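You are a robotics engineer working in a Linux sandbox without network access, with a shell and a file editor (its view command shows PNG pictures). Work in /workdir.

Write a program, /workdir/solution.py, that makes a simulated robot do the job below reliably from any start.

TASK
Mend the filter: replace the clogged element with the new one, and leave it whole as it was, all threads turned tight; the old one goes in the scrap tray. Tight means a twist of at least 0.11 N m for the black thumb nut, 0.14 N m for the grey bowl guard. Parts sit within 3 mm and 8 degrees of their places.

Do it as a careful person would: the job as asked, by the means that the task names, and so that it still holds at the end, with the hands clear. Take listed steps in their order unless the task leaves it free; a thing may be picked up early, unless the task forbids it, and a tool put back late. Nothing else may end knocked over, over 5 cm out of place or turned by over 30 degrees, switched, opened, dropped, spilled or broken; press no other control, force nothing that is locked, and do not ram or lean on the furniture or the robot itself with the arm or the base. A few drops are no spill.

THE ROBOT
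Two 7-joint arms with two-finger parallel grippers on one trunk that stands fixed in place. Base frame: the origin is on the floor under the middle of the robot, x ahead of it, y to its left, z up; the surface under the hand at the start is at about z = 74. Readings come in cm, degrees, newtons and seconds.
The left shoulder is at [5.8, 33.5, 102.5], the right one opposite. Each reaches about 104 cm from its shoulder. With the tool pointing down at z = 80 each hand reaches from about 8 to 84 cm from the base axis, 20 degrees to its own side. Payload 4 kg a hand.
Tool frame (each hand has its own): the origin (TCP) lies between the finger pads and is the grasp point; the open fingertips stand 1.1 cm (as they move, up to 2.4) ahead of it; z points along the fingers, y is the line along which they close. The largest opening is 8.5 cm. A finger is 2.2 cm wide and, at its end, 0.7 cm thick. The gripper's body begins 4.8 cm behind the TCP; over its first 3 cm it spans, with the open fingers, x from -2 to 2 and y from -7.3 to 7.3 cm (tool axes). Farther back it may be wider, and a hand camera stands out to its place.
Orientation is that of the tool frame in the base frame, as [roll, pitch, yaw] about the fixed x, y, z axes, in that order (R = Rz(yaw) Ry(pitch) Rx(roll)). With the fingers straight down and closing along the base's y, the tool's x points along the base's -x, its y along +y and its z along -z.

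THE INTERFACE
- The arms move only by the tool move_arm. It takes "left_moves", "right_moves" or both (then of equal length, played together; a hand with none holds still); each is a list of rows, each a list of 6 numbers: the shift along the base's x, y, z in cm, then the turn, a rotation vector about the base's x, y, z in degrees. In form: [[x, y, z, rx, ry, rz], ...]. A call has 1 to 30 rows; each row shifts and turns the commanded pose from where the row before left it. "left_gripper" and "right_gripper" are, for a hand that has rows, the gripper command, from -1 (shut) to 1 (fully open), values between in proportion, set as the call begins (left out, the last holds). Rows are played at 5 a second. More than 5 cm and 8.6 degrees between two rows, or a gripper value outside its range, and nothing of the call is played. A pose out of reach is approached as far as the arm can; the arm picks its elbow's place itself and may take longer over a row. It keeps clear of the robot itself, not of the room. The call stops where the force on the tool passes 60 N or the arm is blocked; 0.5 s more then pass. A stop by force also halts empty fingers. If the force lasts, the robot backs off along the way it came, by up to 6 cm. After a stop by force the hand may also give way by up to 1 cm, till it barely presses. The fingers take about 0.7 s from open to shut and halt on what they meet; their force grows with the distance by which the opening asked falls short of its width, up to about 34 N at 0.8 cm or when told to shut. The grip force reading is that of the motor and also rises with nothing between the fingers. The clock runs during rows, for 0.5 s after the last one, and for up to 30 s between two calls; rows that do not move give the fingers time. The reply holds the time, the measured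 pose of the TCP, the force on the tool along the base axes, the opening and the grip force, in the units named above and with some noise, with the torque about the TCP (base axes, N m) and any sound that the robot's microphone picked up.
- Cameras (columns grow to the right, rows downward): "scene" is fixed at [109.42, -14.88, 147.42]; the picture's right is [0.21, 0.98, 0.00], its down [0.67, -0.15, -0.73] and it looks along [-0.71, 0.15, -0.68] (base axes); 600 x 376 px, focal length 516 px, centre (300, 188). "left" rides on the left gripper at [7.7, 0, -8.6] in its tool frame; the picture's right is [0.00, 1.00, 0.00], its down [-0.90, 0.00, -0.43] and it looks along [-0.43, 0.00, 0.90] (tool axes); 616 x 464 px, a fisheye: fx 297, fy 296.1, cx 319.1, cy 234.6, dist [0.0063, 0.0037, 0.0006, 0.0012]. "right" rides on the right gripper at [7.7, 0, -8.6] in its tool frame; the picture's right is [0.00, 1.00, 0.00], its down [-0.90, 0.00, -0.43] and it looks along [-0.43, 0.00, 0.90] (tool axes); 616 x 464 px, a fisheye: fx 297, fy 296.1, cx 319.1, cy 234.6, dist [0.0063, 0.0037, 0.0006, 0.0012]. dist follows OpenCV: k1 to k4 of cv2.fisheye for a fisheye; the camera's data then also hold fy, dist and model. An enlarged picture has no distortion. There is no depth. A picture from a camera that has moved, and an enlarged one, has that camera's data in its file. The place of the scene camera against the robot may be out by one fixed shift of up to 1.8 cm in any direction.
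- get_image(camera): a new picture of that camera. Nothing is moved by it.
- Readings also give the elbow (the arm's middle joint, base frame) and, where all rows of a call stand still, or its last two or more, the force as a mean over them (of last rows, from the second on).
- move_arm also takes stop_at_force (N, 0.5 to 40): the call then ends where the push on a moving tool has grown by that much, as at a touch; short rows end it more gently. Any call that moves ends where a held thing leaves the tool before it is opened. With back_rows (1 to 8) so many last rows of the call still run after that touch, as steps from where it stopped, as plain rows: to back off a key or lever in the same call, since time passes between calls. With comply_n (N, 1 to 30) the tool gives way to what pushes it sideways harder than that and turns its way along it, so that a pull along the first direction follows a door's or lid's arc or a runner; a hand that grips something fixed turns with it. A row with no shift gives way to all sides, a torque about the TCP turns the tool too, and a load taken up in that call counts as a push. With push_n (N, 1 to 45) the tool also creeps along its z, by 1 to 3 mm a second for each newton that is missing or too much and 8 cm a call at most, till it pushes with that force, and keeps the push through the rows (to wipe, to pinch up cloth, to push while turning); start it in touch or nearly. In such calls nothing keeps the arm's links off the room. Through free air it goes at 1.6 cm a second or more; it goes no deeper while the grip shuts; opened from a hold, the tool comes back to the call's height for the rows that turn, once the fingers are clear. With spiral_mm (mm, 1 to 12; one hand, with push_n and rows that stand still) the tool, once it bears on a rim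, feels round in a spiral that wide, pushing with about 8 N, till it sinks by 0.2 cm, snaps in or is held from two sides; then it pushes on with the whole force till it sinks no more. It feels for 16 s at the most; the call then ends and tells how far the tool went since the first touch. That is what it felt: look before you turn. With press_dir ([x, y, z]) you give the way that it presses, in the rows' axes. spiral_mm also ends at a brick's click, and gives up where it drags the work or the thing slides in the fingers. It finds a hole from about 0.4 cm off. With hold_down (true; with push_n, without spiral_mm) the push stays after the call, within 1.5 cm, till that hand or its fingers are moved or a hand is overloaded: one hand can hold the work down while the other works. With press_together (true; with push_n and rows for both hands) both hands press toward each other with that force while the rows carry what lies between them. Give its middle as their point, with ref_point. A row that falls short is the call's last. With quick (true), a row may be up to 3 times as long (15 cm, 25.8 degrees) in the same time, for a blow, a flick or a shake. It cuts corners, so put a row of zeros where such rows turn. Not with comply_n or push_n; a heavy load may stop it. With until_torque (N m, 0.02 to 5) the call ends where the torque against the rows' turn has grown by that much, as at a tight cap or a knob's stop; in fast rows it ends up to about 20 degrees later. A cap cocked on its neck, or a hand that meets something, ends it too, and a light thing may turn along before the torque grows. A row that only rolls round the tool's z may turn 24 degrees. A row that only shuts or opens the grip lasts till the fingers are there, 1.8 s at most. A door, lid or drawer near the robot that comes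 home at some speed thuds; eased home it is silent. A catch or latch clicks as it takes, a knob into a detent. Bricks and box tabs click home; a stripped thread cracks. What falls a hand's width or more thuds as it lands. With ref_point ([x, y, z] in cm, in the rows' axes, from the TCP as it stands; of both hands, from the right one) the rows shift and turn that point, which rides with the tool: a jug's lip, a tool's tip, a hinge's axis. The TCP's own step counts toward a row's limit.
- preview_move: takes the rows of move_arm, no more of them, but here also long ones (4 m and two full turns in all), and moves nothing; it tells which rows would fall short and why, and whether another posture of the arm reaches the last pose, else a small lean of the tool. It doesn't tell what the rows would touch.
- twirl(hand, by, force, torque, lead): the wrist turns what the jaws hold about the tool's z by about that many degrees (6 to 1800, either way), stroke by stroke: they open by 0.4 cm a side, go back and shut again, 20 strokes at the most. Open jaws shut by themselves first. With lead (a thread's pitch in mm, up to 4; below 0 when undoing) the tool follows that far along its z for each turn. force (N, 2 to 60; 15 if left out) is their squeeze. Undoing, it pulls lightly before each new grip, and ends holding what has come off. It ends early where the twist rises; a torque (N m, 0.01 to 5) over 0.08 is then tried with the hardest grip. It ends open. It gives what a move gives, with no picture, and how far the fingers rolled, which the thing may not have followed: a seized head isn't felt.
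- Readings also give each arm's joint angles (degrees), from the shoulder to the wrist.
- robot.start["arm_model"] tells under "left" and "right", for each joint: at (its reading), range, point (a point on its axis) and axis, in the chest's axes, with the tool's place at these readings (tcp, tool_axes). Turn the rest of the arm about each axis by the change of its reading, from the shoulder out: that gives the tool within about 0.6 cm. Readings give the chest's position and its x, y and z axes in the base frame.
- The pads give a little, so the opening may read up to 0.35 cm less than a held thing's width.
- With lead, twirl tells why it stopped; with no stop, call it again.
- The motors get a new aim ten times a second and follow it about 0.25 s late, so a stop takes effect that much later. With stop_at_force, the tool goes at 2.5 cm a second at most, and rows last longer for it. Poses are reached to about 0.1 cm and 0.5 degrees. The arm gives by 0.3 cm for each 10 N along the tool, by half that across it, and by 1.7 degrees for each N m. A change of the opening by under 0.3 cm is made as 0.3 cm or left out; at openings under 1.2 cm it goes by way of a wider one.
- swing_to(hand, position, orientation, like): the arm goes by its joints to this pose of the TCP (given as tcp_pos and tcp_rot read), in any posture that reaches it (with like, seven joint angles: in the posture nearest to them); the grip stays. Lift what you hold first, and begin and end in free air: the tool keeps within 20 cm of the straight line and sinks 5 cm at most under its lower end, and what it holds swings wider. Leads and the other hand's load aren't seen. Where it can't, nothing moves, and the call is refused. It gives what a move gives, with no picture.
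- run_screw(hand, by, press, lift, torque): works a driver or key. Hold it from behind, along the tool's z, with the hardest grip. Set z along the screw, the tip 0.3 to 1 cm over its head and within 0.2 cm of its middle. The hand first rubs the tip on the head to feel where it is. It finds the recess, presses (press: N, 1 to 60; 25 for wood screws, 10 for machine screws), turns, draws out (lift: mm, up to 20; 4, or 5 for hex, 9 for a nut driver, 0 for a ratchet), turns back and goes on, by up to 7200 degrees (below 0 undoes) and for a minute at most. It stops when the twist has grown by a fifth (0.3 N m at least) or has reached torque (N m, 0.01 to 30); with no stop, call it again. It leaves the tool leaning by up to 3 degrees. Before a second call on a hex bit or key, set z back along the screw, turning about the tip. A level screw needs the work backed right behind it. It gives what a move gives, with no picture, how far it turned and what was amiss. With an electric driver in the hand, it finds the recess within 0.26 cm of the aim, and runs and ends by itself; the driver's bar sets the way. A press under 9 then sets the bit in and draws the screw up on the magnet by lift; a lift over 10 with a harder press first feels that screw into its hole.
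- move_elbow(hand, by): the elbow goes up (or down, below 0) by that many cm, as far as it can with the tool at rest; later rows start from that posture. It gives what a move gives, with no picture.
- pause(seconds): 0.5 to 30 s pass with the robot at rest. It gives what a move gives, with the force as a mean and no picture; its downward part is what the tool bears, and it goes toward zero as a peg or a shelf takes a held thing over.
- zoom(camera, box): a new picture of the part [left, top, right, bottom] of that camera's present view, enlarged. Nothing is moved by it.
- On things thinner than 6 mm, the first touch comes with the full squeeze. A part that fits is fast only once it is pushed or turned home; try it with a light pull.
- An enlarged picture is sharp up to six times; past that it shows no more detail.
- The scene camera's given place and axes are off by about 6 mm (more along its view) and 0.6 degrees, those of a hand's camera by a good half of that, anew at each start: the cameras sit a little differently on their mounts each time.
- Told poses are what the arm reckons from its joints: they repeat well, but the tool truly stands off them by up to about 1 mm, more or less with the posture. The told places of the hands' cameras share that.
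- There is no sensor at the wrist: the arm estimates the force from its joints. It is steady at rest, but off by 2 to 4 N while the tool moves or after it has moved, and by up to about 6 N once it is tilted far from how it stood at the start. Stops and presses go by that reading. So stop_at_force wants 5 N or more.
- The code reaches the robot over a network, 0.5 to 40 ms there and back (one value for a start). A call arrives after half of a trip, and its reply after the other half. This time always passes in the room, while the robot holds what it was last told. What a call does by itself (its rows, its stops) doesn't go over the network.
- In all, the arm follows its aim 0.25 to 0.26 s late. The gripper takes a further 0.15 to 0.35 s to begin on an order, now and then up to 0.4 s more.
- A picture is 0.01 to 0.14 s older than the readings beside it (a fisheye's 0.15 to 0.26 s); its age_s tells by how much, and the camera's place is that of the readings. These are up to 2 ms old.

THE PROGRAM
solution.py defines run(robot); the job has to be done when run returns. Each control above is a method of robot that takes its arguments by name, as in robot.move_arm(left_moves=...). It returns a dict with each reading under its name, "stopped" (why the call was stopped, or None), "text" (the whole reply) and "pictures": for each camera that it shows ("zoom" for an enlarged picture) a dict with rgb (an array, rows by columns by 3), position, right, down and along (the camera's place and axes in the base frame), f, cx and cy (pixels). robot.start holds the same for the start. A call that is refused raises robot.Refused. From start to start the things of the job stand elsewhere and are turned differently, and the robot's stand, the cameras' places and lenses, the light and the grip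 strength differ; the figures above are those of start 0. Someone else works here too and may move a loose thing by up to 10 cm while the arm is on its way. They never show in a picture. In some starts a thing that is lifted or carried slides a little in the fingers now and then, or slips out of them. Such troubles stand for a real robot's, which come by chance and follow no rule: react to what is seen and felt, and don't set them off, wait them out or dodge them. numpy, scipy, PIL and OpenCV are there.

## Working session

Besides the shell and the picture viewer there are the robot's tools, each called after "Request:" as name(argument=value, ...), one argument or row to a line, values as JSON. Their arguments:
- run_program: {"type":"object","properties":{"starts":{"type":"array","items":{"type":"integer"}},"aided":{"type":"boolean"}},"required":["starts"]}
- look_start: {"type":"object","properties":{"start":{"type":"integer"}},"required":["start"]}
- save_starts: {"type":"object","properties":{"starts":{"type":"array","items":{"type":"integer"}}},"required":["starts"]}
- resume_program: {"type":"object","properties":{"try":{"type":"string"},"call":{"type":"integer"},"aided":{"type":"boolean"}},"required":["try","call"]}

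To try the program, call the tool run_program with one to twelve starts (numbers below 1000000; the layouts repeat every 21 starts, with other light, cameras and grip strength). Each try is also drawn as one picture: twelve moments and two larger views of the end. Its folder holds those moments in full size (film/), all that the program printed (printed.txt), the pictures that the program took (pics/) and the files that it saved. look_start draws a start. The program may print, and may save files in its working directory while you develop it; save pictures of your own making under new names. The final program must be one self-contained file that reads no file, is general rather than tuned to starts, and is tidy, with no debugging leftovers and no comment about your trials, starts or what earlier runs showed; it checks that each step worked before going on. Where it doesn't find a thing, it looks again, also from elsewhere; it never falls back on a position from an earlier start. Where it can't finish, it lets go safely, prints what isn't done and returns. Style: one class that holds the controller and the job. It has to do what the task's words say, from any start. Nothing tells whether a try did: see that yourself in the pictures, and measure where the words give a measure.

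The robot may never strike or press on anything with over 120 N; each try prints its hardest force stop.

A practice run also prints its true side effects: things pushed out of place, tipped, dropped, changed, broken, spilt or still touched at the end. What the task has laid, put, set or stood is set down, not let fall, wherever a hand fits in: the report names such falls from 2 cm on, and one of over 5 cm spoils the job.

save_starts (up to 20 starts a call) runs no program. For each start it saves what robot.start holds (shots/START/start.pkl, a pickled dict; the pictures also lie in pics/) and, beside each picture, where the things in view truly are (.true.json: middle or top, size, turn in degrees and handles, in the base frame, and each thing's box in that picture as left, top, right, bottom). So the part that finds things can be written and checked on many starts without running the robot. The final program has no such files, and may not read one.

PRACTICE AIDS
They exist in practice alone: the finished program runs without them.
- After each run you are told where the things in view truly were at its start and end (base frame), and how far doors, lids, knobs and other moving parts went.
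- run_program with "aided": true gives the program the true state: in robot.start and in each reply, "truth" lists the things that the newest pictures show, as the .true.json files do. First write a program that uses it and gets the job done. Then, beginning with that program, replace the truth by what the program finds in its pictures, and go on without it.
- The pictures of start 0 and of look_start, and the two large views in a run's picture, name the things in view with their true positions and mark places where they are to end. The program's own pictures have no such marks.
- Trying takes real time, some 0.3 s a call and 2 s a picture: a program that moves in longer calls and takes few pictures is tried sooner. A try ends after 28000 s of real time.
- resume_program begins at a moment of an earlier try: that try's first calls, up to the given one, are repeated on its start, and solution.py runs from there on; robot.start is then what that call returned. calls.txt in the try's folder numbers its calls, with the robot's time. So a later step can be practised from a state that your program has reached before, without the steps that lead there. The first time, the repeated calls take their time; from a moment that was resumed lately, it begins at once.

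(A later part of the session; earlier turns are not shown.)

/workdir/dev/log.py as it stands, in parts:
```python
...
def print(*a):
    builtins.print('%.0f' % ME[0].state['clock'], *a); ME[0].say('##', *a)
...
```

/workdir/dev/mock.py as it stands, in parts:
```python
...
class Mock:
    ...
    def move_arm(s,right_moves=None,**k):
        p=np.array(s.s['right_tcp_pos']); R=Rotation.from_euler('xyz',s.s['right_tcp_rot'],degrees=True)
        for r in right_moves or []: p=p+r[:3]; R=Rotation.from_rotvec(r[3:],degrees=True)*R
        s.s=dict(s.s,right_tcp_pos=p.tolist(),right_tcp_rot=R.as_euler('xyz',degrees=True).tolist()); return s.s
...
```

Request:
run_program(
  starts=[112,113,114,115,116,117,118,119,120,121,122,123],
)

```text
start 112: the program ran to its end; ended at 649 s after 381 calls; force stops 0; side effects: none; picture: runs/032_start112/film.png
truly, at the start (base frame, cm): new element middle [84.7, -9.5, 75.6], turned 119.0 degrees; clear filter cover middle [65.8, -0.7, 83.0], turned -45.0 degrees; grey bowl guard middle [65.8, -0.7, 82.7], turned -45.0 degrees; clogged element middle [65.8, -0.7, 81.4], turned -45.0 degrees; scrap tray top [53.0, 16.3, 74.4], turned -45.0 degrees; scrap tray middle [53.0, 16.3, 75.4], turned -45.0 degrees
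truly, at the end (base frame, cm): new element middle [65.8, -0.7, 81.4], turned 120.0 degrees; blue baffle middle [65.7, -0.8, 83.4], turned -43.0 degrees; clear filter cover middle [65.8, -0.7, 83.0], turned -44.0 degrees; black thumb nut middle [65.8, -0.7, 84.5], turned -177.0 degrees; grey bowl guard middle [65.8, -0.7, 82.7], turned -24.0 degrees; clogged element middle [52.8, 16.3, 76.0], turned -90.0 degrees; scrap tray top [53.0, 16.3, 74.4], turned -45.0 degrees; scrap tray middle [53.0, 16.3, 75.4], turned -45.0 degrees; leaflet middle [82.2, 13.5, 87.3], turned -46.0 degrees
Done: the new element is in, the threads are tight, the old element is in the tray.

start 113: the program ran to its end; ended at 646 s after 370 calls; force stops 0; side effects: none; picture: runs/032_start113/film.png
truly, at the start (base frame, cm): new element middle [76.0, -9.7, 75.6], turned -39.0 degrees; clear filter cover middle [65.8, -7.8, 83.0], turned -45.0 degrees; grey bowl guard middle [65.8, -7.8, 82.7], turned -45.0 degrees; clogged element middle [65.8, -7.8, 81.4], turned -45.0 degrees; scrap tray top [53.0, 9.2, 74.4], turned -45.0 degrees; scrap tray middle [53.0, 9.2, 75.4], turned -45.0 degrees; leaflet middle [80.6, 12.4, 87.3], turned -44.0 degrees
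truly, at the end (base frame, cm): new element middle [65.8, -7.7, 81.4], turned -39.0 degrees; clear filter cover middle [65.7, -7.8, 83.0], turned -44.0 degrees; black thumb nut middle [65.8, -7.8, 84.5], turned -24.0 degrees; grey bowl guard middle [65.8, -7.8, 82.7], turned -25.0 degrees; clogged element middle [52.9, 9.1, 76.0], turned -101.0 degrees; scrap tray top [53.0, 9.2, 74.4], turned -45.0 degrees; scrap tray middle [53.0, 9.2, 75.4], turned -45.0 degrees; leaflet middle [80.6, 12.4, 87.3], turned -44.0 degrees
Done: the new element is in, the threads are tight, the old element is in the tray.

start 114: the program ran to its end; ended at 655 s after 411 calls; force stops 0; side effects: none; picture: runs/032_start114/film.png
truly, at the start (base frame, cm): new element middle [65.4, -7.2, 75.6], turned -145.0 degrees; clear filter cover middle [62.0, 1.0, 83.0], turned 0.0 degrees; grey bowl guard middle [62.0, 1.0, 82.7], turned 0.0 degrees; clogged element middle [62.0, 1.0, 81.4], turned 0.0 degrees; scrap tray top [41.0, 4.0, 74.4], turned 0.0 degrees; leaflet middle [59.1, 21.2, 87.3], turned 0.0 degrees; scrap tray middle [41.0, 4.0, 75.4], turned 0.0 degrees
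truly, at the end (base frame, cm): new element middle [62.0, 1.0, 81.4], turned -142.0 degrees; clear filter cover middle [62.1, 1.0, 83.0], turned 3.0 degrees; black thumb nut middle [62.0, 1.0, 84.5], turned 28.0 degrees; grey bowl guard middle [62.0, 1.0, 82.7], turned 14.0 degrees; clogged element middle [41.0, 4.1, 76.0], turned -39.0 degrees; scrap tray top [41.0, 4.0, 74.4], turned 0.0 degrees; scrap tray middle [41.0, 4.0, 75.4], turned 0.0 degrees; leaflet middle [59.1, 21.2, 87.3], turned 0.0 degrees
Trying to fit the baffle: it slipped out of the fingers.
Done: the new element is in, the threads are tight, the old element is in the tray.

start 115: the program ran to its end; ended at 736 s after 469 calls; force stops 0; side effects: none; picture: runs/032_start115/film.png
truly, at the start (base frame, cm): new element middle [61.5, 2.4, 75.6], turned 45.0 degrees; clear filter cover middle [57.0, -4.0, 83.0], turned 0.0 degrees; grey bowl guard middle [57.0, -4.0, 82.7], turned 0.0 degrees; clogged element middle [57.0, -4.0, 81.4], turned 0.0 degrees; scrap tray top [36.0, -1.0, 74.4], turned 0.0 degrees; leaflet middle [54.4, 20.0, 87.3], turned -2.0 degrees; scrap tray middle [36.0, -1.0, 75.4], turned 0.0 degrees
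truly, at the end (base frame, cm): new element middle [57.0, -3.9, 81.4], turned 96.0 degrees; clear filter cover middle [57.0, -4.0, 83.0], turned 2.0 degrees; black thumb nut middle [57.0, -4.0, 84.5], turned 28.0 degrees; grey bowl guard middle [57.0, -4.0, 82.7], turned 170.0 degrees; clogged element middle [35.7, -1.0, 76.0], turned -42.0 degrees; scrap tray top [36.0, -1.0, 74.4], turned 0.0 degrees; scrap tray middle [36.0, -1.0, 75.4], turned 0.0 degrees; leaflet middle [54.4, 20.0, 87.3], turned -2.0 degrees
Trying to take off the bowl guard: it slipped out of the fingers.
Trying to fit the new element: it slipped out of the fingers.
Done: the new element is in, the threads are tight, the old element is in the tray.

start 116: the program ran to its end; ended at 587 s after 357 calls; force stops 0; side effects: none; picture: runs/032_start116/film.png
truly, at the start (base frame, cm): new element middle [68.5, -13.3, 75.6], turned -72.0 degrees; clear filter cover middle [62.2, -4.3, 83.0], turned -45.0 degrees; grey bowl guard middle [62.2, -4.3, 82.7], turned -45.0 degrees; clogged element middle [62.2, -4.3, 81.4], turned -45.0 degrees; scrap tray top [49.5, 12.7, 74.4], turned -45.0 degrees; scrap tray middle [49.5, 12.7, 75.4], turned -45.0 degrees; leaflet middle [74.3, 15.5, 87.3], turned -49.0 degrees
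truly, at the end (base frame, cm): new element middle [62.2, -4.3, 81.4], turned -72.0 degrees; clear filter cover middle [62.1, -4.3, 83.0], turned -45.0 degrees; black thumb nut middle [62.2, -4.3, 84.5], turned -53.0 degrees; grey bowl guard middle [62.2, -4.3, 82.7], turned -24.0 degrees; clogged element middle [49.3, 12.9, 76.0], turned -98.0 degrees; scrap tray top [49.5, 12.7, 74.4], turned -45.0 degrees; scrap tray middle [49.5, 12.7, 75.4], turned -45.0 degrees; leaflet middle [74.3, 15.5, 87.3], turned -49.0 degrees
Done: the new element is in, the threads are tight, the old element is in the tray.

start 117: the program ran to its end; ended at 628 s after 380 calls; force stops 0; side effects: none; picture: runs/032_start117/film.png
truly, at the start (base frame, cm): new element middle [51.1, -3.8, 75.6], turned -9.0 degrees; clear filter cover middle [62.2, 2.8, 83.0], turned -45.0 degrees; grey bowl guard middle [62.2, 2.8, 82.7], turned -45.0 degrees; clogged element middle [62.2, 2.8, 81.4], turned -45.0 degrees; scrap tray top [49.5, 19.8, 74.4], turned -45.0 degrees; scrap tray middle [49.5, 19.8, 75.4], turned -45.0 degrees; leaflet middle [73.9, 21.2, 87.3], turned -40.0 degrees
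truly, at the end (base frame, cm): new element middle [62.2, 2.8, 81.4], turned -9.0 degrees; blue baffle middle [62.3, 2.8, 83.4], turned -48.0 degrees; clear filter cover middle [62.3, 2.8, 83.0], turned -37.0 degrees; black thumb nut middle [62.2, 2.8, 84.5], turned -23.0 degrees; grey bowl guard middle [62.2, 2.8, 82.7], turned -142.0 degrees; clogged element middle [49.4, 19.8, 76.0], turned -7.0 degrees; scrap tray top [49.5, 19.8, 74.4], turned -45.0 degrees; scrap tray middle [49.5, 19.8, 75.4], turned -45.0 degrees; leaflet middle [73.9, 21.2, 87.3], turned -40.0 degrees
Done: the new element is in, the threads are tight, the old element is in the tray.

start 118: the program ran to its end; ended at 666 s after 411 calls; force stops 0; side effects: none; picture: runs/032_start118/film.png
truly, at the start (base frame, cm): new element middle [76.4, -21.1, 75.6], turned 169.0 degrees; clear filter cover middle [65.8, -7.8, 83.0], turned -45.0 degrees; grey bowl guard middle [65.8, -7.8, 82.7], turned -45.0 degrees; clogged element middle [65.8, -7.8, 81.4], turned -45.0 degrees; scrap tray top [53.0, 9.2, 74.4], turned -45.0 degrees; scrap tray middle [53.0, 9.2, 75.4], turned -45.0 degrees
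truly, at the end (base frame, cm): new element middle [65.8, -7.8, 81.4], turned 168.0 degrees; clear filter cover middle [65.8, -7.8, 83.0], turned -46.0 degrees; black thumb nut middle [65.8, -7.8, 84.5], turned -35.0 degrees; grey bowl guard middle [65.8, -7.8, 82.7], turned -25.0 degrees; clogged element middle [52.9, 9.2, 76.0], turned -34.0 degrees; scrap tray top [53.0, 9.2, 74.4], turned -45.0 degrees; leaflet middle [81.4, 4.2, 87.3], turned -46.0 degrees; scrap tray middle [53.0, 9.2, 75.4], turned -45.0 degrees
Trying to take off the baffle: it slipped out of the fingers.
Trying to take off the baffle: it slipped out of the fingers.
Done: the new element is in, the threads are tight, the old element is in the tray.

start 119: the program ran to its end; ended at 649 s after 392 calls; force stops 0; side effects: none; picture: runs/032_start119/film.png
truly, at the start (base frame, cm): new element middle [78.0, -13.7, 75.6], turned -35.0 degrees; clear filter cover middle [65.8, -0.7, 83.0], turned -45.0 degrees; grey bowl guard middle [65.8, -0.7, 82.7], turned -45.0 degrees; clogged element middle [65.8, -0.7, 81.4], turned -45.0 degrees; scrap tray top [53.0, 16.3, 74.4], turned -45.0 degrees; scrap tray middle [53.0, 16.3, 75.4], turned -45.0 degrees
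truly, at the end (base frame, cm): new element middle [65.8, -0.7, 81.4], turned -34.0 degrees; clear filter cover middle [65.7, -0.7, 83.0], turned -42.0 degrees; black thumb nut middle [65.8, -0.7, 84.5], turned -48.0 degrees; grey bowl guard middle [65.8, -0.7, 82.7], turned -25.0 degrees; clogged element middle [53.0, 16.3, 76.0], turned -30.0 degrees; scrap tray top [53.0, 16.3, 74.4], turned -45.0 degrees; scrap tray middle [53.0, 16.3, 75.4], turned -45.0 degrees; leaflet middle [83.6, 14.2, 87.3], turned -50.0 degrees
Trying to take off the thumb nut: it slipped out of the fingers.
Done: the new element is in, the threads are tight, the old element is in the tray.

start 120: the program ran to its end; ended at 623 s after 372 calls; force stops 0; side effects: none; picture: runs/032_start120/film.png
truly, at the start (base frame, cm): new element middle [72.4, -5.7, 75.6], turned -169.0 degrees; blue baffle middle [62.2, 2.8, 83.4], turned -45.0 degrees; clear filter cover middle [62.2, 2.8, 83.0], turned -45.0 degrees; grey bowl guard middle [62.2, 2.8, 82.7], turned -45.0 degrees; clogged element middle [62.2, 2.8, 81.4], turned -45.0 degrees; scrap tray top [49.5, 19.8, 74.4], turned -45.0 degrees; scrap tray middle [49.5, 19.8, 75.4], turned -45.0 degrees; leaflet middle [80.4, 17.1, 87.3], turned -44.0 degrees
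truly, at the end (base frame, cm): new element middle [62.2, 2.9, 81.4], turned -168.0 degrees; blue baffle middle [62.3, 2.8, 83.4], turned -36.0 degrees; clear filter cover middle [62.2, 2.8, 83.0], turned -45.0 degrees; black thumb nut middle [62.2, 2.8, 84.5], turned -31.0 degrees; grey bowl guard middle [62.2, 2.8, 82.7], turned -24.0 degrees; clogged element middle [49.4, 20.0, 76.0], turned -8.0 degrees; scrap tray top [49.5, 19.8, 74.4], turned -45.0 degrees; scrap tray middle [49.5, 19.8, 75.4], turned -45.0 degrees; leaflet middle [80.4, 17.1, 87.3], turned -44.0 degrees
Trying to fit the baffle: it is no longer where it was seen.
Done: the new element is in, the threads are tight, the old element is in the tray.

start 121: the program ran to its end; ended at 621 s after 376 calls; force stops 0; side effects: none; picture: runs/032_start121/film.png
truly, at the start (base frame, cm): new element middle [67.6, -24.4, 75.6], turned 178.0 degrees; blue baffle middle [65.8, -7.8, 83.4], turned -45.0 degrees; clear filter cover middle [65.8, -7.8, 83.0], turned -45.0 degrees; grey bowl guard middle [65.8, -7.8, 82.7], turned -45.0 degrees; clogged element middle [65.8, -7.8, 81.4], turned -45.0 degrees; scrap tray top [53.0, 9.2, 74.4], turned -45.0 degrees; scrap tray middle [53.0, 9.2, 75.4], turned -45.0 degrees; leaflet middle [78.3, 12.4, 87.3], turned -40.0 degrees
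truly, at the end (base frame, cm): new element middle [65.8, -7.8, 81.4], turned 178.0 degrees; clear filter cover middle [65.8, -7.8, 83.0], turned -42.0 degrees; black thumb nut middle [65.8, -7.8, 84.5], turned -14.0 degrees; grey bowl guard middle [65.8, -7.8, 82.7], turned -26.0 degrees; clogged element middle [52.8, 9.4, 76.0], turned -62.0 degrees; scrap tray top [53.0, 9.2, 74.4], turned -45.0 degrees; scrap tray middle [53.0, 9.2, 75.4], turned -45.0 degrees; leaflet middle [78.3, 12.4, 87.3], turned -40.0 degrees
Done: the new element is in, the threads are tight, the old element is in the tray.

start 122: the program ran to its end; ended at 616 s after 381 calls; force stops 0; side effects: none; picture: runs/032_start122/film.png
truly, at the start (base frame, cm): new element middle [68.7, -8.4, 75.6], turned 23.0 degrees; clear filter cover middle [65.8, -14.9, 83.0], turned -45.0 degrees; grey bowl guard middle [65.8, -14.9, 82.7], turned -45.0 degrees; clogged element middle [65.8, -14.9, 81.4], turned -45.0 degrees; scrap tray top [62.3, -26.4, 74.4], turned 137.0 degrees
truly, at the end (base frame, cm): new element middle [65.8, -14.8, 81.4], turned 22.0 degrees; blue baffle middle [65.7, -14.9, 83.4], turned -41.0 degrees; clear filter cover middle [65.7, -14.9, 83.0], turned -53.0 degrees; black thumb nut middle [65.8, -14.9, 84.5], turned -16.0 degrees; grey bowl guard middle [65.8, -14.9, 82.7], turned -26.0 degrees; clogged element middle [62.2, -26.4, 76.0], turned -102.0 degrees; scrap tray top [62.3, -26.4, 74.4], turned 137.0 degrees; scrap tray middle [62.3, -26.4, 75.4], turned 137.0 degrees; leaflet middle [82.4, 1.0, 87.3], turned -41.0 degrees
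Done: the new element is in, the threads are tight, the old element is in the tray.

start 123: the program ran to its end; ended at 589 s after 351 calls; force stops 0; side effects: none; picture: runs/032_start123/film.png
truly, at the start (base frame, cm): new element middle [69.9, -14.3, 75.6], turned 30.0 degrees; clear filter cover middle [58.7, -0.7, 83.0], turned -45.0 degrees; grey bowl guard middle [58.7, -0.7, 82.7], turned -45.0 degrees; clogged element middle [58.7, -0.7, 81.4], turned -45.0 degrees; scrap tray top [46.0, 16.3, 74.4], turned -45.0 degrees; scrap tray middle [46.0, 16.3, 75.4], turned -45.0 degrees; leaflet middle [71.0, 16.7, 87.3], turned -46.0 degrees
truly, at the end (base frame, cm): new element middle [58.7, -0.8, 81.4], turned 31.0 degrees; clear filter cover middle [58.6, -0.8, 83.0], turned -46.0 degrees; black thumb nut middle [58.7, -0.7, 84.5], turned -17.0 degrees; grey bowl guard middle [58.7, -0.7, 82.7], turned -24.0 degrees; clogged element middle [46.0, 16.3, 76.0], turned -83.0 degrees; scrap tray top [46.0, 16.3, 74.4], turned -45.0 degrees; leaflet middle [71.0, 16.7, 87.3], turned -46.0 degrees; scrap tray middle [46.0, 16.3, 75.4], turned -45.0 degrees
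Done: the new element is in, the threads are tight, the old element is in the tray.
```

```bash
cd /workdir && ls runs/032_start112 && for s in 112 113 114 115 116 117 118 119 120 121 122 123; do echo "== $s"; grep -n -i twirl runs/032_start$s/calls.txt | cut -c1-260; done
```

```text
calls.txt
film
film.png
pics
printed.txt
solution.py
== 112
304:304 518.9 s twirl
376:376 642.9 s twirl
== 113
284:284 473.9 s twirl
365:365 640.2 s twirl
== 114
335:335 531.0 s twirl
406:406 649.8 s twirl
== 115
399:399 616.9 s twirl
464:464 730.3 s twirl
== 116
282:282 464.3 s twirl
352:352 581.0 s twirl
== 117
303:303 501.0 s twirl
375:375 622.8 s twirl
== 118
334:334 524.4 s twirl
406:406 660.7 s twirl
== 119
316:316 521.7 s twirl
387:387 643.3 s twirl
== 120
306:306 504.5 s twirl
367:367 617.4 s twirl
== 121
296:296 489.3 s twirl
371:371 614.8 s twirl
== 122
299:299 488.6 s twirl
376:376 610.0 s twirl
== 123
281:281 467.6 s twirl
346:346 583.4 s twirl
```

View /workdir/runs/032_start115/film.png

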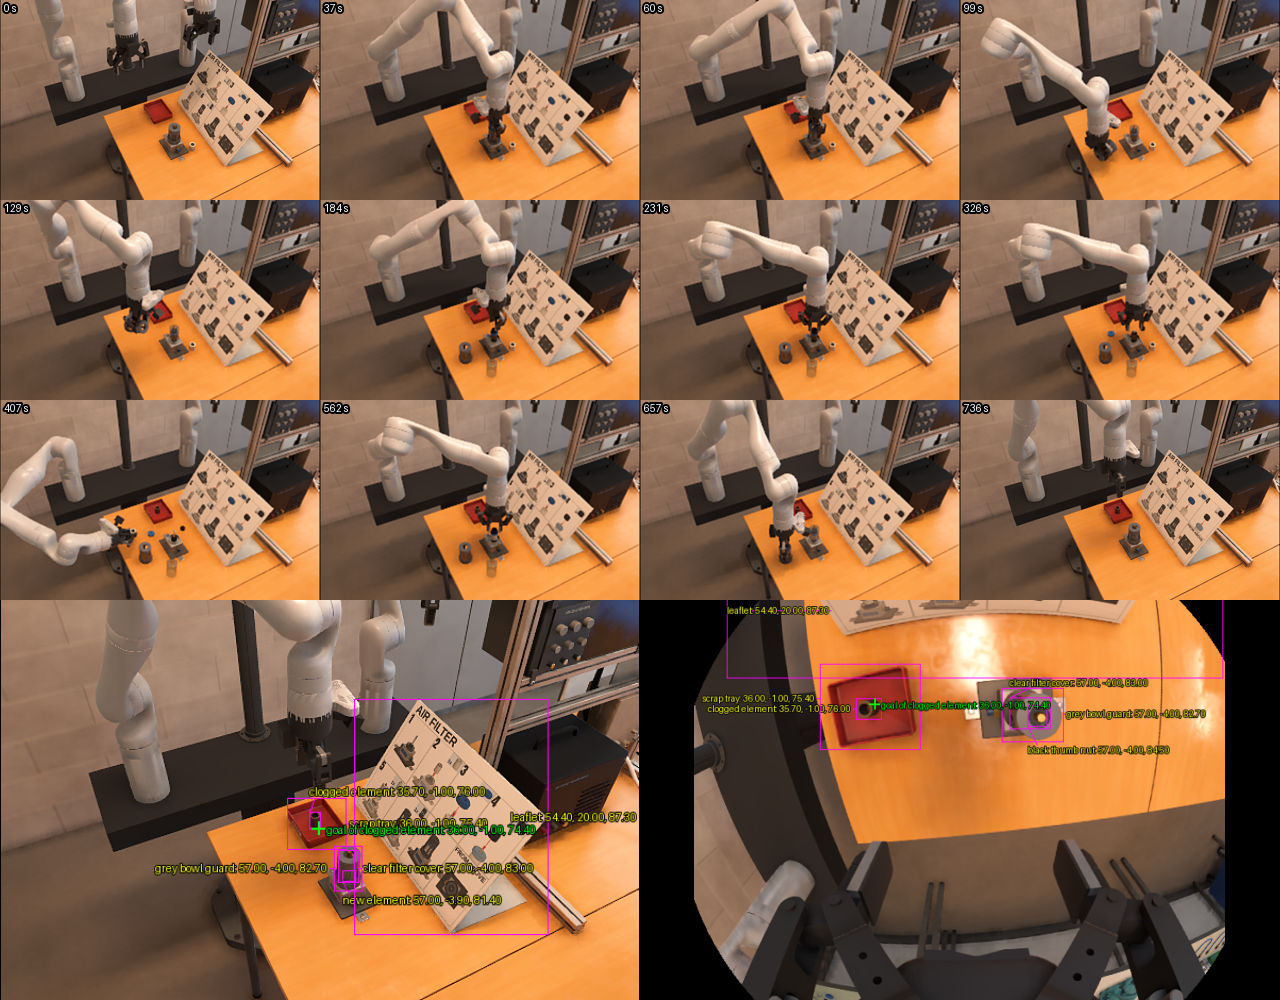

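```bash
cd /workdir && cp solution.py dev/final_032.py && cat > dev/x7.py <<'EOF'


def run(robot):
    s = robot.start
    print('reply:', s['stopped'], '|', s['text'][:600].replace('\n', ' / '))
    s = robot.move_arm(right_moves=[[0]*6], right_gripper=-1)
    s = robot.pause(seconds=1.0)
    t0 = np.array(s['right_wrist_torque'])
    print('grip', s['right_grip_width'], s['right_finger_force'], t0, s['right_tcp_pos'], s['right_joint angles'][6])
    for i in range(16):
        s = robot.move_arm(right_moves=[[0, 0, 0, 0, 0, -1.5], [0]*6, [0]*6])
        t = np.array(s['right_wrist_torque'])
        print(-1.5 * (i + 1), s['right_tcp_rot'][2], np.round(t[2] - t0[2], 3), t[2], s['stopped'])
        if abs(t[2] - t0[2]) > 0.3: break
EOF
cat dev/main.py dev/x7.py > solution.py
```

```text
(no output)
```

Request:
resume_program(
  try="032_start112",
  call=304,
)

```text
start 112: the program ran to its end; ended at 526 s after 6 calls; force stops 0; side effects: filter nut is still touched; picture: runs/033_start112/film.png
truly, at the start (base frame, cm): new element middle [84.7, -9.5, 75.6], turned 119.0 degrees; clear filter cover middle [65.8, -0.7, 83.0], turned -45.0 degrees; grey bowl guard middle [65.8, -0.7, 82.7], turned -45.0 degrees; clogged element middle [65.8, -0.7, 81.4], turned -45.0 degrees; scrap tray top [53.0, 16.3, 74.4], turned -45.0 degrees; scrap tray middle [53.0, 16.3, 75.4], turned -45.0 degrees
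truly, at the end (base frame, cm): new element middle [65.8, -0.7, 81.4], turned 120.0 degrees; blue baffle middle [65.7, -0.7, 83.4], turned -43.0 degrees; clear filter cover middle [60.7, -12.7, 78.4], turned -44.0 degrees; black thumb nut middle [65.8, -0.7, 84.5], turned -179.0 degrees; grey bowl guard middle [52.7, -0.7, 77.9], turned -26.0 degrees; clogged element middle [52.8, 16.3, 76.0], turned -90.0 degrees; scrap tray top [53.0, 16.3, 74.4], turned -45.0 degrees; leaflet middle [82.2, 13.5, 87.3], turned -46.0 degrees; scrap tray middle [53.0, 16.3, 75.4], turned -45.0 degrees
reply: the twist at the wrist rose to the torque asked for | clock: 518.9 / left_tcp_pos: [24.04, 33.06, 116.07] / left_tcp_rot: [179.9, -0.2, -120.0] / left_force: [0.5, 0.0, 0.7] / left_mean force: [0.62, -0.12, 0.75] / left_wrist_torque: [-0.1, 0.02, -0.05] / left_grip_width: 8.53 / left_finger_force: 0.0 / left_joint angles: [18.0, -18.8, 10.9, 100.0, 3.4, 98.6, 112.8] / left_elbow: [-6.6, 37.7, 142.3] / right_tcp_pos: [65.76, -0.73, 86.43] / right_tcp_rot: [-179.7, 0.1, -13.1] / right_force: [1.7, -1.4, -1.3] / right_mean force: [1.69, -1.45, -1.37] / right_wrist_torque: [0.12, 0.57, 0.13] / right_grip_width: 3.45 / right_finger_force: 0.0 / right_joint angles: [36.3, 62.2, 28.5, 3
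grip 2.23 33.8 [-0.01  0.67  0.16] [65.76, -0.73, 86.43] -31.6
-1.5 -14.0 0.18 0.34 None
-3.0 -15.5 0.12 0.28 None
-4.5 -16.9 0.22 0.38 None
-6.0 -18.3 0.39 0.55 None
```

Request:
resume_program(
  try="032_start117",
  call=375,
)

```text
start 117: the program ran to its end; ended at 629 s after 5 calls; force stops 0; side effects: filter guard is still touched; picture: runs/034_start117/film.png
truly, at the start (base frame, cm): new element middle [51.1, -3.8, 75.6], turned -9.0 degrees; clear filter cover middle [62.2, 2.8, 83.0], turned -45.0 degrees; grey bowl guard middle [62.2, 2.8, 82.7], turned -45.0 degrees; clogged element middle [62.2, 2.8, 81.4], turned -45.0 degrees; scrap tray top [49.5, 19.8, 74.4], turned -45.0 degrees; scrap tray middle [49.5, 19.8, 75.4], turned -45.0 degrees; leaflet middle [73.9, 21.2, 87.3], turned -40.0 degrees
truly, at the end (base frame, cm): new element middle [62.2, 2.8, 81.4], turned -9.0 degrees; clear filter cover middle [62.3, 2.8, 83.0], turned -37.0 degrees; black thumb nut middle [62.2, 2.8, 84.5], turned -23.0 degrees; grey bowl guard middle [62.2, 2.8, 82.7], turned -144.0 degrees; clogged element middle [49.4, 19.8, 76.0], turned -7.0 degrees; scrap tray top [49.5, 19.8, 74.4], turned -45.0 degrees; leaflet middle [73.9, 21.2, 87.3], turned -40.0 degrees; scrap tray middle [49.5, 19.8, 75.4], turned -45.0 degrees
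reply: the twist at the wrist rose to the torque asked for | clock: 622.8 / left_tcp_pos: [23.93, 32.97, 115.91] / left_tcp_rot: [-179.9, 0.1, -119.9] / left_force: [1.3, -0.7, 0.1] / left_mean force: [1.26, -0.75, 0.09] / left_wrist_torque: [0.2, 0.19, -0.06] / left_grip_width: 8.5 / left_finger_force: 0.0 / left_joint angles: [-26.4, -19.1, -14.7, 99.8, -4.9, 98.5, 131.7] / left_elbow: [-6.71, 27.3, 142.2] / right_tcp_pos: [62.2, 3.04, 85.68] / right_tcp_rot: [180.0, 0.1, 86.0] / right_force: [1.5, 0.2, -1.8] / right_mean force: [1.47, 0.32, -1.8] / right_wrist_torque: [0.2, 0.14, 0.13] / right_grip_width: 6.96 / right_finger_force: 0.1 / right_joint angles: [35.6, 59.3, 9.0, 44.2, -7
grip 4.76 36.0 [0.2  0.14 0.15] [62.2, 3.04, 85.69] 56.8
-1.5 85.0 0.22 0.37 None
-3.0 83.5 0.24 0.39 None
-4.5 83.1 0.69 0.84 None
```

```bash
cd /workdir && cp dev/final_032.py solution.py && md5sum solution.py
```

```text
5fa46415386528fc71f80cc8bbb4ce6e  solution.py
```

```bash
cd /workdir && ls dev runs | tr '\n' ' '; echo; grep -l -i "twirl" dev/*.py runs/0{0,1}*/solution.py | tr '\n' ' '; echo; for d in runs/00[1-9]_* runs/01[0-3]_*; do echo "== $d $(wc -l < $d/solution.py) $(grep -c twirl $d/calls.txt)"; done | head -60
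```

```text
dev: aided.py base.py cal.pkl col.py data.py ds.py e1.py e2.py e3.py e31.py e32.py e4.py e5.py e6.py e7.py e8.py e9.py ed.py final_032.py geo.py lie.py log.py main.py main_019.py main_020.py main_022.py main_024.py main_026.py main_031.py mock.py mont.py pick.py show.sh surveys.pkl t1.py t10.py t11.py t12.py t13.py t14.py t15.py t16.py t17.py t18.py t19.py t2.py t20.py t21.py t22.py t3.py t4.py t5.py t6.py t7.py t8.py t9.py vis.py x1.py x2.py x3.py x4.py x5.py x6.py x7.py  runs: 003_start4 004_start4 005_start4 006_start4 007_start4 008_start4 009_start4 010_start4 011_start4 012_start4 013_start4 014_start4 015_start4 016_start4 017_start0 017_start7 018_start1 018_start10 018_start11 018_start13 018_start17 018_start19 018_start2 018_start3 018_start5 018_start6 018_start8 018_start9 019_start1 019_start17 019_start19 019_start2 019_start3 019_start6 019_start7 019_start8 020_start1 020_start17 020_start2 020_start7 021_start0 022_start21 022_start22 022_start23 022_start24 022_start25 022_start26 022_start27 022_start28 022_start29 022_start30 023_start29 023_start31 023_start32 023_start33 023_start34 023_start35 023_start36 023_start37 023_start38 023_start39 023_start40 023_start41 024_start29 024_start34 026_start29 026_start34 026_start42 026_start43 027_start100 027_start101 027_start102 027_start103 027_start104 027_start105 027_start106 027_start108 027_start110 028_start110 028_start38 028_start39 028_start40 028_start44 028_start45 028_start46 028_start47 028_start48 028_start49 028_start50 028_start51 029_start46 029_start47 029_start51 029_start52 029_start53 029_start54 029_start55 029_start56 029_start57 029_start58 029_start59 029_start60 030_start55 030_start61 030_start62 030_start63 030_start64 030_start65 030_start66 030_start67 030_start68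 030_start69 030_start70 030_start71 031_start52 031_start73 031_start76 031_start77 032_start112 032_start113 032_start114 032_start115 032_start116 032_start117 032_start118 032_start119 032_start120 032_start121 032_start122 032_start123 033_start112 034_start117 
dev/base.py dev/e1.py dev/final_032.py dev/main.py dev/main_019.py dev/main_020.py dev/main_022.py dev/main_024.py dev/main_026.py dev/main_031.py runs/004_start4/solution.py runs/005_start4/solution.py runs/006_start4/solution.py runs/007_start4/solution.py runs/008_start4/solution.py runs/009_start4/solution.py runs/010_start4/solution.py runs/011_start4/solution.py runs/012_start4/solution.py runs/013_start4/solution.py runs/014_start4/solution.py runs/015_start4/solution.py runs/016_start4/solution.py runs/019_start1/solution.py runs/019_start17/solution.py runs/019_start19/solution.py runs/019_start2/solution.py runs/019_start3/solution.py runs/019_start6/solution.py runs/019_start7/solution.py runs/019_start8/solution.py 
== runs/003_start4 9 0
== runs/004_start4 77 1
== runs/005_start4 79 2
== runs/006_start4 81 5
== runs/007_start4 84 2
== runs/008_start4 90 2
== runs/009_start4 91 2
== runs/010_start4 89 2
== runs/011_start4 93 2
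== runs/012_start4 83 2
== runs/013_start4 84 2
```

```bash
cd /workdir && for r in 004 005 006 007 008; do echo "=========== $r"; sed -n '/^def run/,$p' runs/${r}_start4/solution.py; echo ---; cut -c1-330 runs/${r}_start4/printed.txt | head -40; done
```

```text
=========== 004
def run(robot):
    b=B(robot)
    F=np.array(b.truth['grey bowl guard']['centre'][:2])
    r=robot.move_arm(left_moves=[[-3,3,1,0,0,0]]*5)
    print(r['text']); print(r.keys(), r['pictures'].keys())
    b.note(r)
    b.go([*F,100],180); b.st()
    b.go([*F,92],180); b.st()
    for yaw in (180,90,0,-90):
        b.go([*F,92],yaw); b.st()
        p=b.pic(); u=b.proj(p,[*F,86.6]); print(u)
        z=b.zoom([u[0]-80,u[1]-80,u[0]+80,u[1]+80]); print({k:v for k,v in z.items() if k!='rgb'},z['rgb'].shape)
    b.go([*F,92],30); b.st()
    b.grip(6.5); b.st()
    b.go([*F,85.6],30); b.st()
    b.go([*F,85.6],30); b.st()
    b.pic()
    r=b.grip(0); b.st('grip')
    b.note(robot.pause(seconds=0.5)); b.st('pause')
    b.pic(); b.zs([*F,84])
    r=b.note(robot.twirl(hand='right',by=-360,force=30,lead=-2)); print(r['text'])
    b.pic(); b.zs([*F,84]); print(b.truth['grey bowl guard'])
---
clock: 2.5
left_tcp_pos: [27.86, 31.51, 112.33]
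left_tcp_rot: [-179.9, 0.1, 179.9]
left_force: [0.8, 0.1, 0.1]
left_wrist_torque: [0.15, 0.18, 0.0]
left_grip_width: 8.53
left_finger_force: 0.1
left_joint angles: [7.8, -13.3, 3.2, 103.6, 0.6, 89.6, 175.4]
left_elbow: [-3.51, 34.79, 143.39]
right_tcp_pos: [41.52, -19.8, 115.29]
right_tcp_rot: [179.9, 0.1, 180.0]
right_force: [0.2, -1.0, -0.4]
right_wrist_torque: [0.15, 0.01, -0.01]
right_grip_width: 8.53
right_finger_force: 0.0
right_joint angles: [-18.1, 14.3, -51.6, 75.9, 11.2, 94.9, 148.3]
right_elbow: [15.2, -36.8, 143.39]
left joints allow a turn about the tool's z of: [0.0, -360.0]
chest position: [0.02, 0.02, 102.47]
chest axes: [[1.0, 0.0, 0.0], [0.0, 1.0, -0.0001], [0.0, 0.0001, 1.0]]
dict_keys(['stopped', 'text', 'clock', 'left_tcp_pos', 'left_tcp_rot', 'left_force', 'left_wrist_torque', 'left_grip_width', 'left_finger_force', 'left_joint angles', 'left_elbow', 'right_tcp_pos', 'right_tcp_rot', 'right_force', 'right_wrist_torque', 'right_grip_width', 'right_finger_force', 'right_joint angles', 'right_elbow',
 t 4.6 p [58.69, -0.62, 100.07] rot [-180.0, -0.1, -180.0] F [-1.1, -1.4, 0.1] T [0.26, -0.13, 0.0] w 8.53 0.0 j [18.5, 51.3, -41.0, 43.5, 30.8, 92.9, 134.6] None
 t 5.7 p [58.75, -0.76, 91.95] rot [-180.0, 0.1, -180.0] F [-1.0, -1.0, 1.8] T [0.12, -0.14, -0.12] w 8.53 0.1 j [16.0, 53.6, -40.1, 55.1, 31.8, 80.4, 131.5] None
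 t 6.5 p [58.74, -0.74, 91.98] rot [179.9, 0.1, -180.0] F [-1.0, -0.7, 1.4] T [0.09, -0.15, -0.12] w 8.53 0.0 j [16.0, 53.6, -40.2, 55.1, 31.8, 80.4, 131.5] None
[322.49679685 250.00996602]
{'position': array([ 51.07,  -0.87, 100.63]), 'right': array([ 0.e+00,  1.e+00, -9.e-04]), 'down': array([9.019e-01, 4.000e-04, 4.319e-01]), 'along': array([ 4.319e-01, -9.000e-04, -9.019e-01]), 'f': 1076.3, 'cx': 296.0, 'cy': 245.8, 'age_s': 0.251} (616, 616, 3)
 t 9.4 p [58.69, -0.7, 91.99] rot [-179.7, 0.1, 90.0] F [0.6, -0.9, 0.1] T [0.12, 0.03, -0.09] w 8.53 0.1 j [22.8, 50.2, -21.0, 54.9, 16.2, 77.7, 49.7] None
[318.82442086 248.61934609]
{'position': array([ 58.77,   6.87, 100.63]), 'right': array([ 1.    ,  0.0016, -0.0051]), 'down': array([ 0.0037, -0.9014,  0.4329]), 'along': array([-0.0039, -0.4329, -0.9014]), 'f': 1078.8, 'cx': 312.2, 'cy': 253.9, 'age_s': 0.226} (616, 616, 3)
 t 12.4 p [58.69, -0.69, 92.02] rot [179.9, -0.4, 0.0] F [-1.6, -1.4, 1.1] T [0.27, -0.26, -0.05] w 8.53 0.1 j [31.2, 47.8, -0.9, 56.5, 1.0, 75.4, -32.0] None
[316.6477105  252.13109361]
{'position': array([ 66.34,  -0.8 , 100.72]), 'right': array([ 3.0e-04, -1.0e+00,  3.4e-03]), 'down': array([-0.9061,  0.0012,  0.423 ]), 'along': array([-0.423 , -0.0032, -0.9061]), 'f': 1075.5, 'cx': 320.3, 'cy': 237.9, 'age_s': 0.244} (616, 616, 3)
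 t 15.4 p [58.68, -0.68, 91.98] rot [179.7, 0.3, -90.1] F [-1.1, -0.8, 0.6] T [0.14, -0.15, -0.03] w 8.53 0.0 j [39.1, 48.6, 18.8, 56.3, -14.7, 77.2, -113.2] None
[319.11961255 252.84274789]
{'position': array([ 58.76,  -8.51, 100.6 ]), 'right': array([-1.    ,  0.0015,  0.0045]), 'down': array([0.0034, 0.9017, 0.4325]), 'along': array([-0.0034,  0.4325, -0.9017]), 'f': 1075.5, 'cx': 308.3, 'cy': 237.9, 'age_s': 0.239} (616, 616, 3)
 t 19.2 p [58.67, -0.75, 92.03] rot [180.0, -0.1, 30.1] F [0.9, -1.3, -0.9] T [0.25, 0.06, -0.06] w 8.53 0.1 j [27.4, 48.4, -9.4, 56.1, 7.2, 75.9, -5.3] None
 t 20.3 p [58.65, -0.64, 92.04] rot [-179.9, -0.1, 30.0] F [0.6, -1.6, -0.7] T [0.31, 0.02, -0.13] w 6.51 0.1 j [27.5, 48.5, -9.4, 55.9, 7.2, 76.0, -5.4] None
 t 21.2 p [58.7, -0.73, 85.58] rot [180.0, -0.1, 30.0] F [-1.0, -0.5, 1.0] T [0.18, -0.11, -0.04] w 6.51 0.1 j [27.4, 51.7, -9.0, 61.5, 7.6, 67.1, -5.9] None
 t 22.0 p [58.66, -0.73, 85.54] rot [-179.9, -0.1, 30.0] F [-0.2, 0.2, 0.4] T [0.11, 0.0, -0.03] w 6.51 0.2 j [27.3, 51.7, -9.0, 61.7, 7.6, 67.0, -5.9] None
grip t 23.8 p [58.71, -0.69, 85.58] rot [-179.9, -0.2, 30.1] F [-1.0, -0.9, -0.2] T [0.17, -0.12, -0.07] w 4.77 30.6 j [27.3, 51.7, -9.0, 61.5, 7.6, 67.1, -5.8] None
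=========== 005
def run(robot):
    b=B(robot)
    b.note(robot.pause(seconds=0.5))
    F=np.array([58.7,-0.7])
    r=b.tw(by=-1800,force=30,lead=-2); print(r['text'][-400:])
    b.zs([*F,84]); b.tr('guard','cover')
    if r['right_grip_width']>5.2: return
    b.grip(0); b.st()
    p=b.p
    b.go(p+[0,0,3],step=0.5,stop_at_force=10); b.st('lift'); b.zs([*F,84]); b.tr('guard','cover')
    b.go([*F,95.5],step=1); b.st('lift'); b.zs([*F,88],50); b.pic(); b.tr('guard','cover')
---
TWIRL {'by': -1800, 'force': 30, 'lead': -2} {'stopped': None, 'clock': 136.6, 'fingers rolled': -608.0, 'strokes': 6}
   t 136.6 p [58.7, -0.87, 86.2] rot [180.0, 0.3, 96.7] F [-0.9, -0.6, 0.8] T [0.19, -0.05, 0.08] w 7.07 0.1 j [23.3, 52.5, -18.7, 60.7, 16.0, 69.1, 56.0] None
3, 96.7]
right_force: [-0.9, -0.6, 0.8]
right_mean force: [-0.85, -0.5, 0.67]
right_wrist_torque: [0.19, -0.05, 0.08]
right_grip_width: 7.07
right_finger_force: 0.1
right_joint angles: [23.3, 52.5, -18.7, 60.7, 16.0, 69.1, 56.0]
right_elbow: [36.79, -20.39, 128.19]
chest position: [0.02, 0.01, 102.47]
chest axes: [[1.0, 0.0, 0.0], [0.0, 1.0, 0.0], [0.0, 0.0, 1.0]]
fingers rolled: -608.0
strokes: 6
   TRUE clear filter cover [58.7, -0.7, 83.0] 0 [78.6, 87.4]
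   TRUE grey bowl guard [58.7, -0.7, 83.1] 0 [79.2, 87.0]
=========== 006
def run(robot):
    b=B(robot)
    b.note(robot.pause(seconds=0.5))
    F=np.array([58.7,-0.7])
    for i in range(3):
        r=b.tw(by=-1800,force=30,lead=-1.5); print(r['text'][-100:])
        b.zs([*F,84]); b.tr('guard','cover'); print(b.truth['grey bowl guard'])
        if r['right_grip_width']<5.2: break
    else: return
    b.grip(0); b.st()
    p=b.p
    b.go(p+[0,0,3],step=0.5,stop_at_force=10); b.st('lift'); b.zs([*F,84]); b.tr('guard','cover')
    b.go([*F,95.5],step=1); b.st('lift'); b.zs([*F,88],50); b.pic(); b.tr('guard','cover')
---
TWIRL {'by': -1800, 'force': 30, 'lead': -1.5} {'stopped': None, 'clock': 223.2, 'fingers rolled': -403.0, 'strokes': 9}
   t 223.2 p [58.45, -0.46, 87.03] rot [179.9, 0.5, -43.5] F [-1.0, -0.5, 0.7] T [0.18, -0.06, -0.03] w 7.13 0.1 j [37.1, 50.7, 12.8, 60.7, -10.9, 69.9, -68.6] None
7]
chest axes: [[1.0, 0.0, 0.0], [0.0, 1.0, 0.0], [0.0, 0.0, 1.0]]
fingers rolled: -403.0
strokes: 9
   TRUE clear filter cover [58.7, -0.7, 83.0] 0 [78.6, 87.4]
   TRUE grey bowl guard [58.7, -0.7, 83.1] 0 [79.2, 87.0]
{'name': 'grey bowl guard', 'centre': [58.7, -0.7, 83.1], 'size': [5.6, 5.6, 7.8], 'yaw': 138.0, 'tilt': 0, 'foot_top_z': [79.2, 87.0]}
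TWIRL {'by': -1800, 'force': 30, 'lead': -1.5} {'stopped': None, 'clock': 295.5, 'fingers rolled': -509.0, 'strokes': 8}
   t 295.5 p [58.69, -0.7, 87.53] rot [179.9, -0.5, 103.8] F [-1.1, -0.9, -0.3] T [0.15, -0.27, -0.01] w 7.16 0.1 j [22.5, 51.8, -20.1, 60.1, 16.2, 70.3, 63.1] None
7]
chest axes: [[1.0, 0.0, 0.0], [0.0, 1.0, 0.0], [0.0, 0.0, 1.0]]
fingers rolled: -509.0
strokes: 8
   TRUE clear filter cover [58.7, -0.7, 83.0] 0 [78.6, 87.4]
   TRUE grey bowl guard [58.7, -0.7, 83.1] 0 [79.2, 87.0]
{'name': 'grey bowl guard', 'centre': [58.7, -0.7, 83.1], 'size': [5.6, 5.6, 7.8], 'yaw': 138.0, 'tilt': 0, 'foot_top_z': [79.2, 87.0]}
TWIRL {'by': -1800, 'force': 30, 'lead': -1.5} {'stopped': None, 'clock': 357.8, 'fingers rolled': -470.0, 'strokes': 7}
   t 357.8 p [58.68, -0.72, 87.87] rot [179.7, 0.3, -146.1] F [-1.4, 0.3, 0.3] T [0.03, -0.23, 0.05] w 7.07 0.1 j [14.2, 56.4, -42.8, 59.4, 35.5, 75.5, 162.7] None
7]
chest axes: [[1.0, 0.0, 0.0], [0.0, 1.0, 0.0], [0.0, 0.0, 1.0]]
fingers rolled: -470.0
strokes: 7
   TRUE clear filter cover [58.7, -0.7, 83.0] 0 [78.6, 87.4]
   TRUE grey bowl guard [58.7, -0.7, 83.1] 0 [79.2, 87.0]
{'name': 'grey bowl guard', 'centre': [58.7, -0.7, 83.1], 'size': [5.6, 5.6, 7.8], 'yaw': 138.0, 'tilt': 0, 'foot_top_z': [79.2, 87.0]}
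=========== 007
def run(robot):
    b=B(robot)
    b.note(robot.pause(seconds=0.5))
    F=np.array([58.7,-0.7])
    b.go([*F,86.0],0); b.sh()
    b.grip(0); b.sh('grip')
    for i in range(4):
        b.mv([[0,0,0,0,0,5]]*3); b.sh('turn')
    b.zs([*F,84]); print(b.truth['grey bowl guard'])
    for i in range(6):
        b.mv([[0,0,0.1,0,0,0]]*1+[[0]*6]*2); b.sh('pull')
    b.zs([*F,84]); print(b.truth['grey bowl guard'])
    print(b.last['text'][-300:])
---
 t 140.8 p [58.71, -0.75, 86.0] yaw 0 F [0.0, -0.7, 0.8] Tz -0.05 w 7.07 0.1  
grip t 142.8 p [58.67, -0.7, 86.04] yaw 0 F [-0.2, 2.2, 0.5] Tz -0.14 w 4.77 30.3  
turn t 143.9 p [58.78, -0.69, 86.04] yaw 14 F [2.3, 3.6, 0.0] Tz -0.56 w 4.71 29.6  
turn t 145.1 p [58.76, -0.67, 86.03] yaw 29 F [0.4, 1.5, -0.1] Tz -0.39 w 4.77 30.0  
turn t 146.2 p [58.73, -0.68, 86.04] yaw 44 F [0.2, 1.5, 1.1] Tz -0.37 w 4.77 30.9  
turn t 147.3 p [58.7, -0.71, 86.07] yaw 59 F [-1.2, 1.4, 0.2] Tz -0.36 w 4.77 30.4  
{'name': 'grey bowl guard', 'centre': [58.7, -0.7, 83.1], 'size': [5.6, 5.6, 7.8], 'yaw': 138.0, 'tilt': 0, 'foot_top_z': [79.2, 87.0]}
pull t 148.5 p [58.7, -0.71, 86.07] yaw 59 F [-0.3, 2.3, -0.1] Tz -0.34 w 4.77 29.9  
pull t 149.6 p [58.7, -0.71, 86.07] yaw 59 F [0.2, 2.9, -1.4] Tz -0.34 w 4.77 29.7  
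pull t 150.7 p [58.71, -0.79, 86.39] yaw 60 F [0.8, 0.0, 0.5] Tz -0.07 w 4.77 29.8  
pull t 151.8 p [58.7, -0.77, 86.44] yaw 60 F [0.7, -0.4, -0.2] Tz -0.07 w 4.77 29.8  
pull t 152.9 p [58.69, -0.74, 86.52] yaw 60 F [0.7, -0.7, 0.1] Tz -0.1 w 4.77 29.6  
pull t 154.1 p [58.7, -0.78, 86.62] yaw 60 F [0.5, -0.5, 0.4] Tz -0.1 w 4.77 29.9  
{'name': 'grey bowl guard', 'centre': [58.7, -0.8, 83.6], 'size': [5.6, 5.6, 7.8], 'yaw': 138.0, 'tilt': 0, 'foot_top_z': [79.7, 87.5]}
dth: 4.77
right_finger_force: 29.9
right_joint angles: [26.7, 51.3, -10.6, 60.6, 8.9, 68.8, 23.3]
right_elbow: [35.47, -18.77, 128.89]
right joints allow a turn about the tool's z of: [230.0, -170.0]
chest position: [0.02, 0.01, 102.47]
chest axes: [[1.0, 0.0, 0.0], [0.0, 1.0, 0.0], [0.0, 0.0, 1.0]]
=========== 008
def run(robot):
    b=B(robot)
    b.note(robot.pause(seconds=0.5))
    F=np.array([58.7,-0.7]); u=np.array([.707,-.707]); v=np.array([.707,.707])
    G=F-13*u-4*v; C=F-13*u-14*v
    b.go([*F,95.2],step=1); b.sh('lift'); b.zs([*F,88],50); b.pic(); b.tr('guard','cover')
    b.go([*G,95.2],step=2); b.go([*G,82],step=2); b.sh()
    b.go([*G,80],step=0.3,stop_at_force=6); b.sh('down'); b.pic(); b.tr('guard')
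    b.grip(7); b.go([*G,93]); b.zh([*G,81.8]); b.tr('guard')
    b.go([*F,92]); b.zh([*F,86]); b.zs([*F,84])
    b.grip(6); b.go([*F,85.2],step=2); b.grip(0); b.sh('grip'); b.pic()
    for i in range(4):
        b.mv([[0,0,0.2,0,0,0]]*1+[[0]*6]*2); b.sh('pull')
    b.go([*F,93],step=1); b.sh('lift'); b.zs([*F,88],50); b.pic(); b.tr('cover')
    b.go([*C,93],step=2); b.go([*C,81.6],step=2); b.sh()
    b.go([*C,79.6],step=0.3,stop_at_force=6); b.sh('down'); b.pic(); b.tr('cover')
    b.grip(6); b.go([*C,90]); b.zh([*C,81]); b.tr('cover')
    b.go([*F,90]); b.zh([*F,85],50); b.zs([*F,83],30)
    b.grip(4); b.go([*F,86.5],step=2); b.zs([*F,83],30); b.grip(2.6); b.zs([*F,83],30); b.sh()
---
lift t 157.4 p [58.64, -0.65, 95.21] yaw 60 F [-1.0, -1.1, -1.1] Tz -0.04 w 4.77 30.4  
   TRUE clear filter cover [58.7, -0.7, 83.0] 0 [78.6, 87.4]
   TRUE grey bowl guard [58.6, -0.6, 92.2] 0 [88.3, 96.1]
 t 161.3 p [46.71, 5.61, 82.04] yaw 60 F [-0.2, -1.2, -0.3] Tz 0.03 w 4.77 30.1  
down t 163.0 p [46.74, 5.75, 80.9] yaw 60 F [-0.4, -1.5, 0.9] Tz 0.01 w 4.77 29.8 stopped in row 6 (right hand): the force on the tool changed by as much as was asked; the commanded pose now lies on the row's line, as far along as the tool got 
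   TRUE grey bowl guard [46.7, 5.7, 77.9] 0 [74.0, 81.8]
   TRUE grey bowl guard [46.7, 5.7, 77.9] 0 [74.0, 81.8]
grip t 171.2 p [58.74, -0.71, 85.19] yaw 60 F [-0.9, -0.7, 0.2] Tz 0.06 w 3.97 30.4  
pull t 172.3 p [58.72, -0.71, 85.36] yaw 60 F [-0.2, -1.4, -0.5] Tz 0.07 w 3.97 30.2  
pull t 173.4 p [58.71, -0.71, 85.52] yaw 60 F [0.8, -0.9, -0.7] Tz 0.02 w 3.97 29.8  
pull t 174.6 p [58.73, -0.72, 85.72] yaw 60 F [-0.7, -0.4, -0.5] Tz 0.04 w 3.97 30.4  
pull t 175.7 p [58.75, -0.71, 85.94] yaw 60 F [-1.2, -0.1, -0.1] Tz 0.02 w 3.97 30.7  
lift t 177.8 p [58.63, -0.67, 93.05] yaw 60 F [-0.1, 0.2, -1.3] Tz -0.08 w 3.97 30.0  
   TRUE clear filter cover [58.6, -0.7, 90.8] 0 [86.4, 95.3]
 t 182.1 p [39.65, -1.39, 81.51] yaw 60 F [0.3, -0.9, -0.5] Tz 0.08 w 3.97 30.2  
down t 183.8 p [39.57, -1.41, 80.6] yaw 60 F [-0.7, -1.3, 1.4] Tz 0.11 w 3.97 30.7 stopped in row 6 (right hand): the force on the tool changed by as much as was asked; the commanded pose now lies on the row's line, as far along as the tool got 
   TRUE clear filter cover [39.6, -1.4, 78.4] 0 [74.0, 82.8]
   TRUE clear filter cover [39.6, -1.4, 78.4] 0 [74.0, 82.8]
 t 191.4 p [58.71, -0.67, 86.5] yaw 60 F [0.3, -1.1, 0.4] Tz 0.15 w 2.64 0.0  
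```

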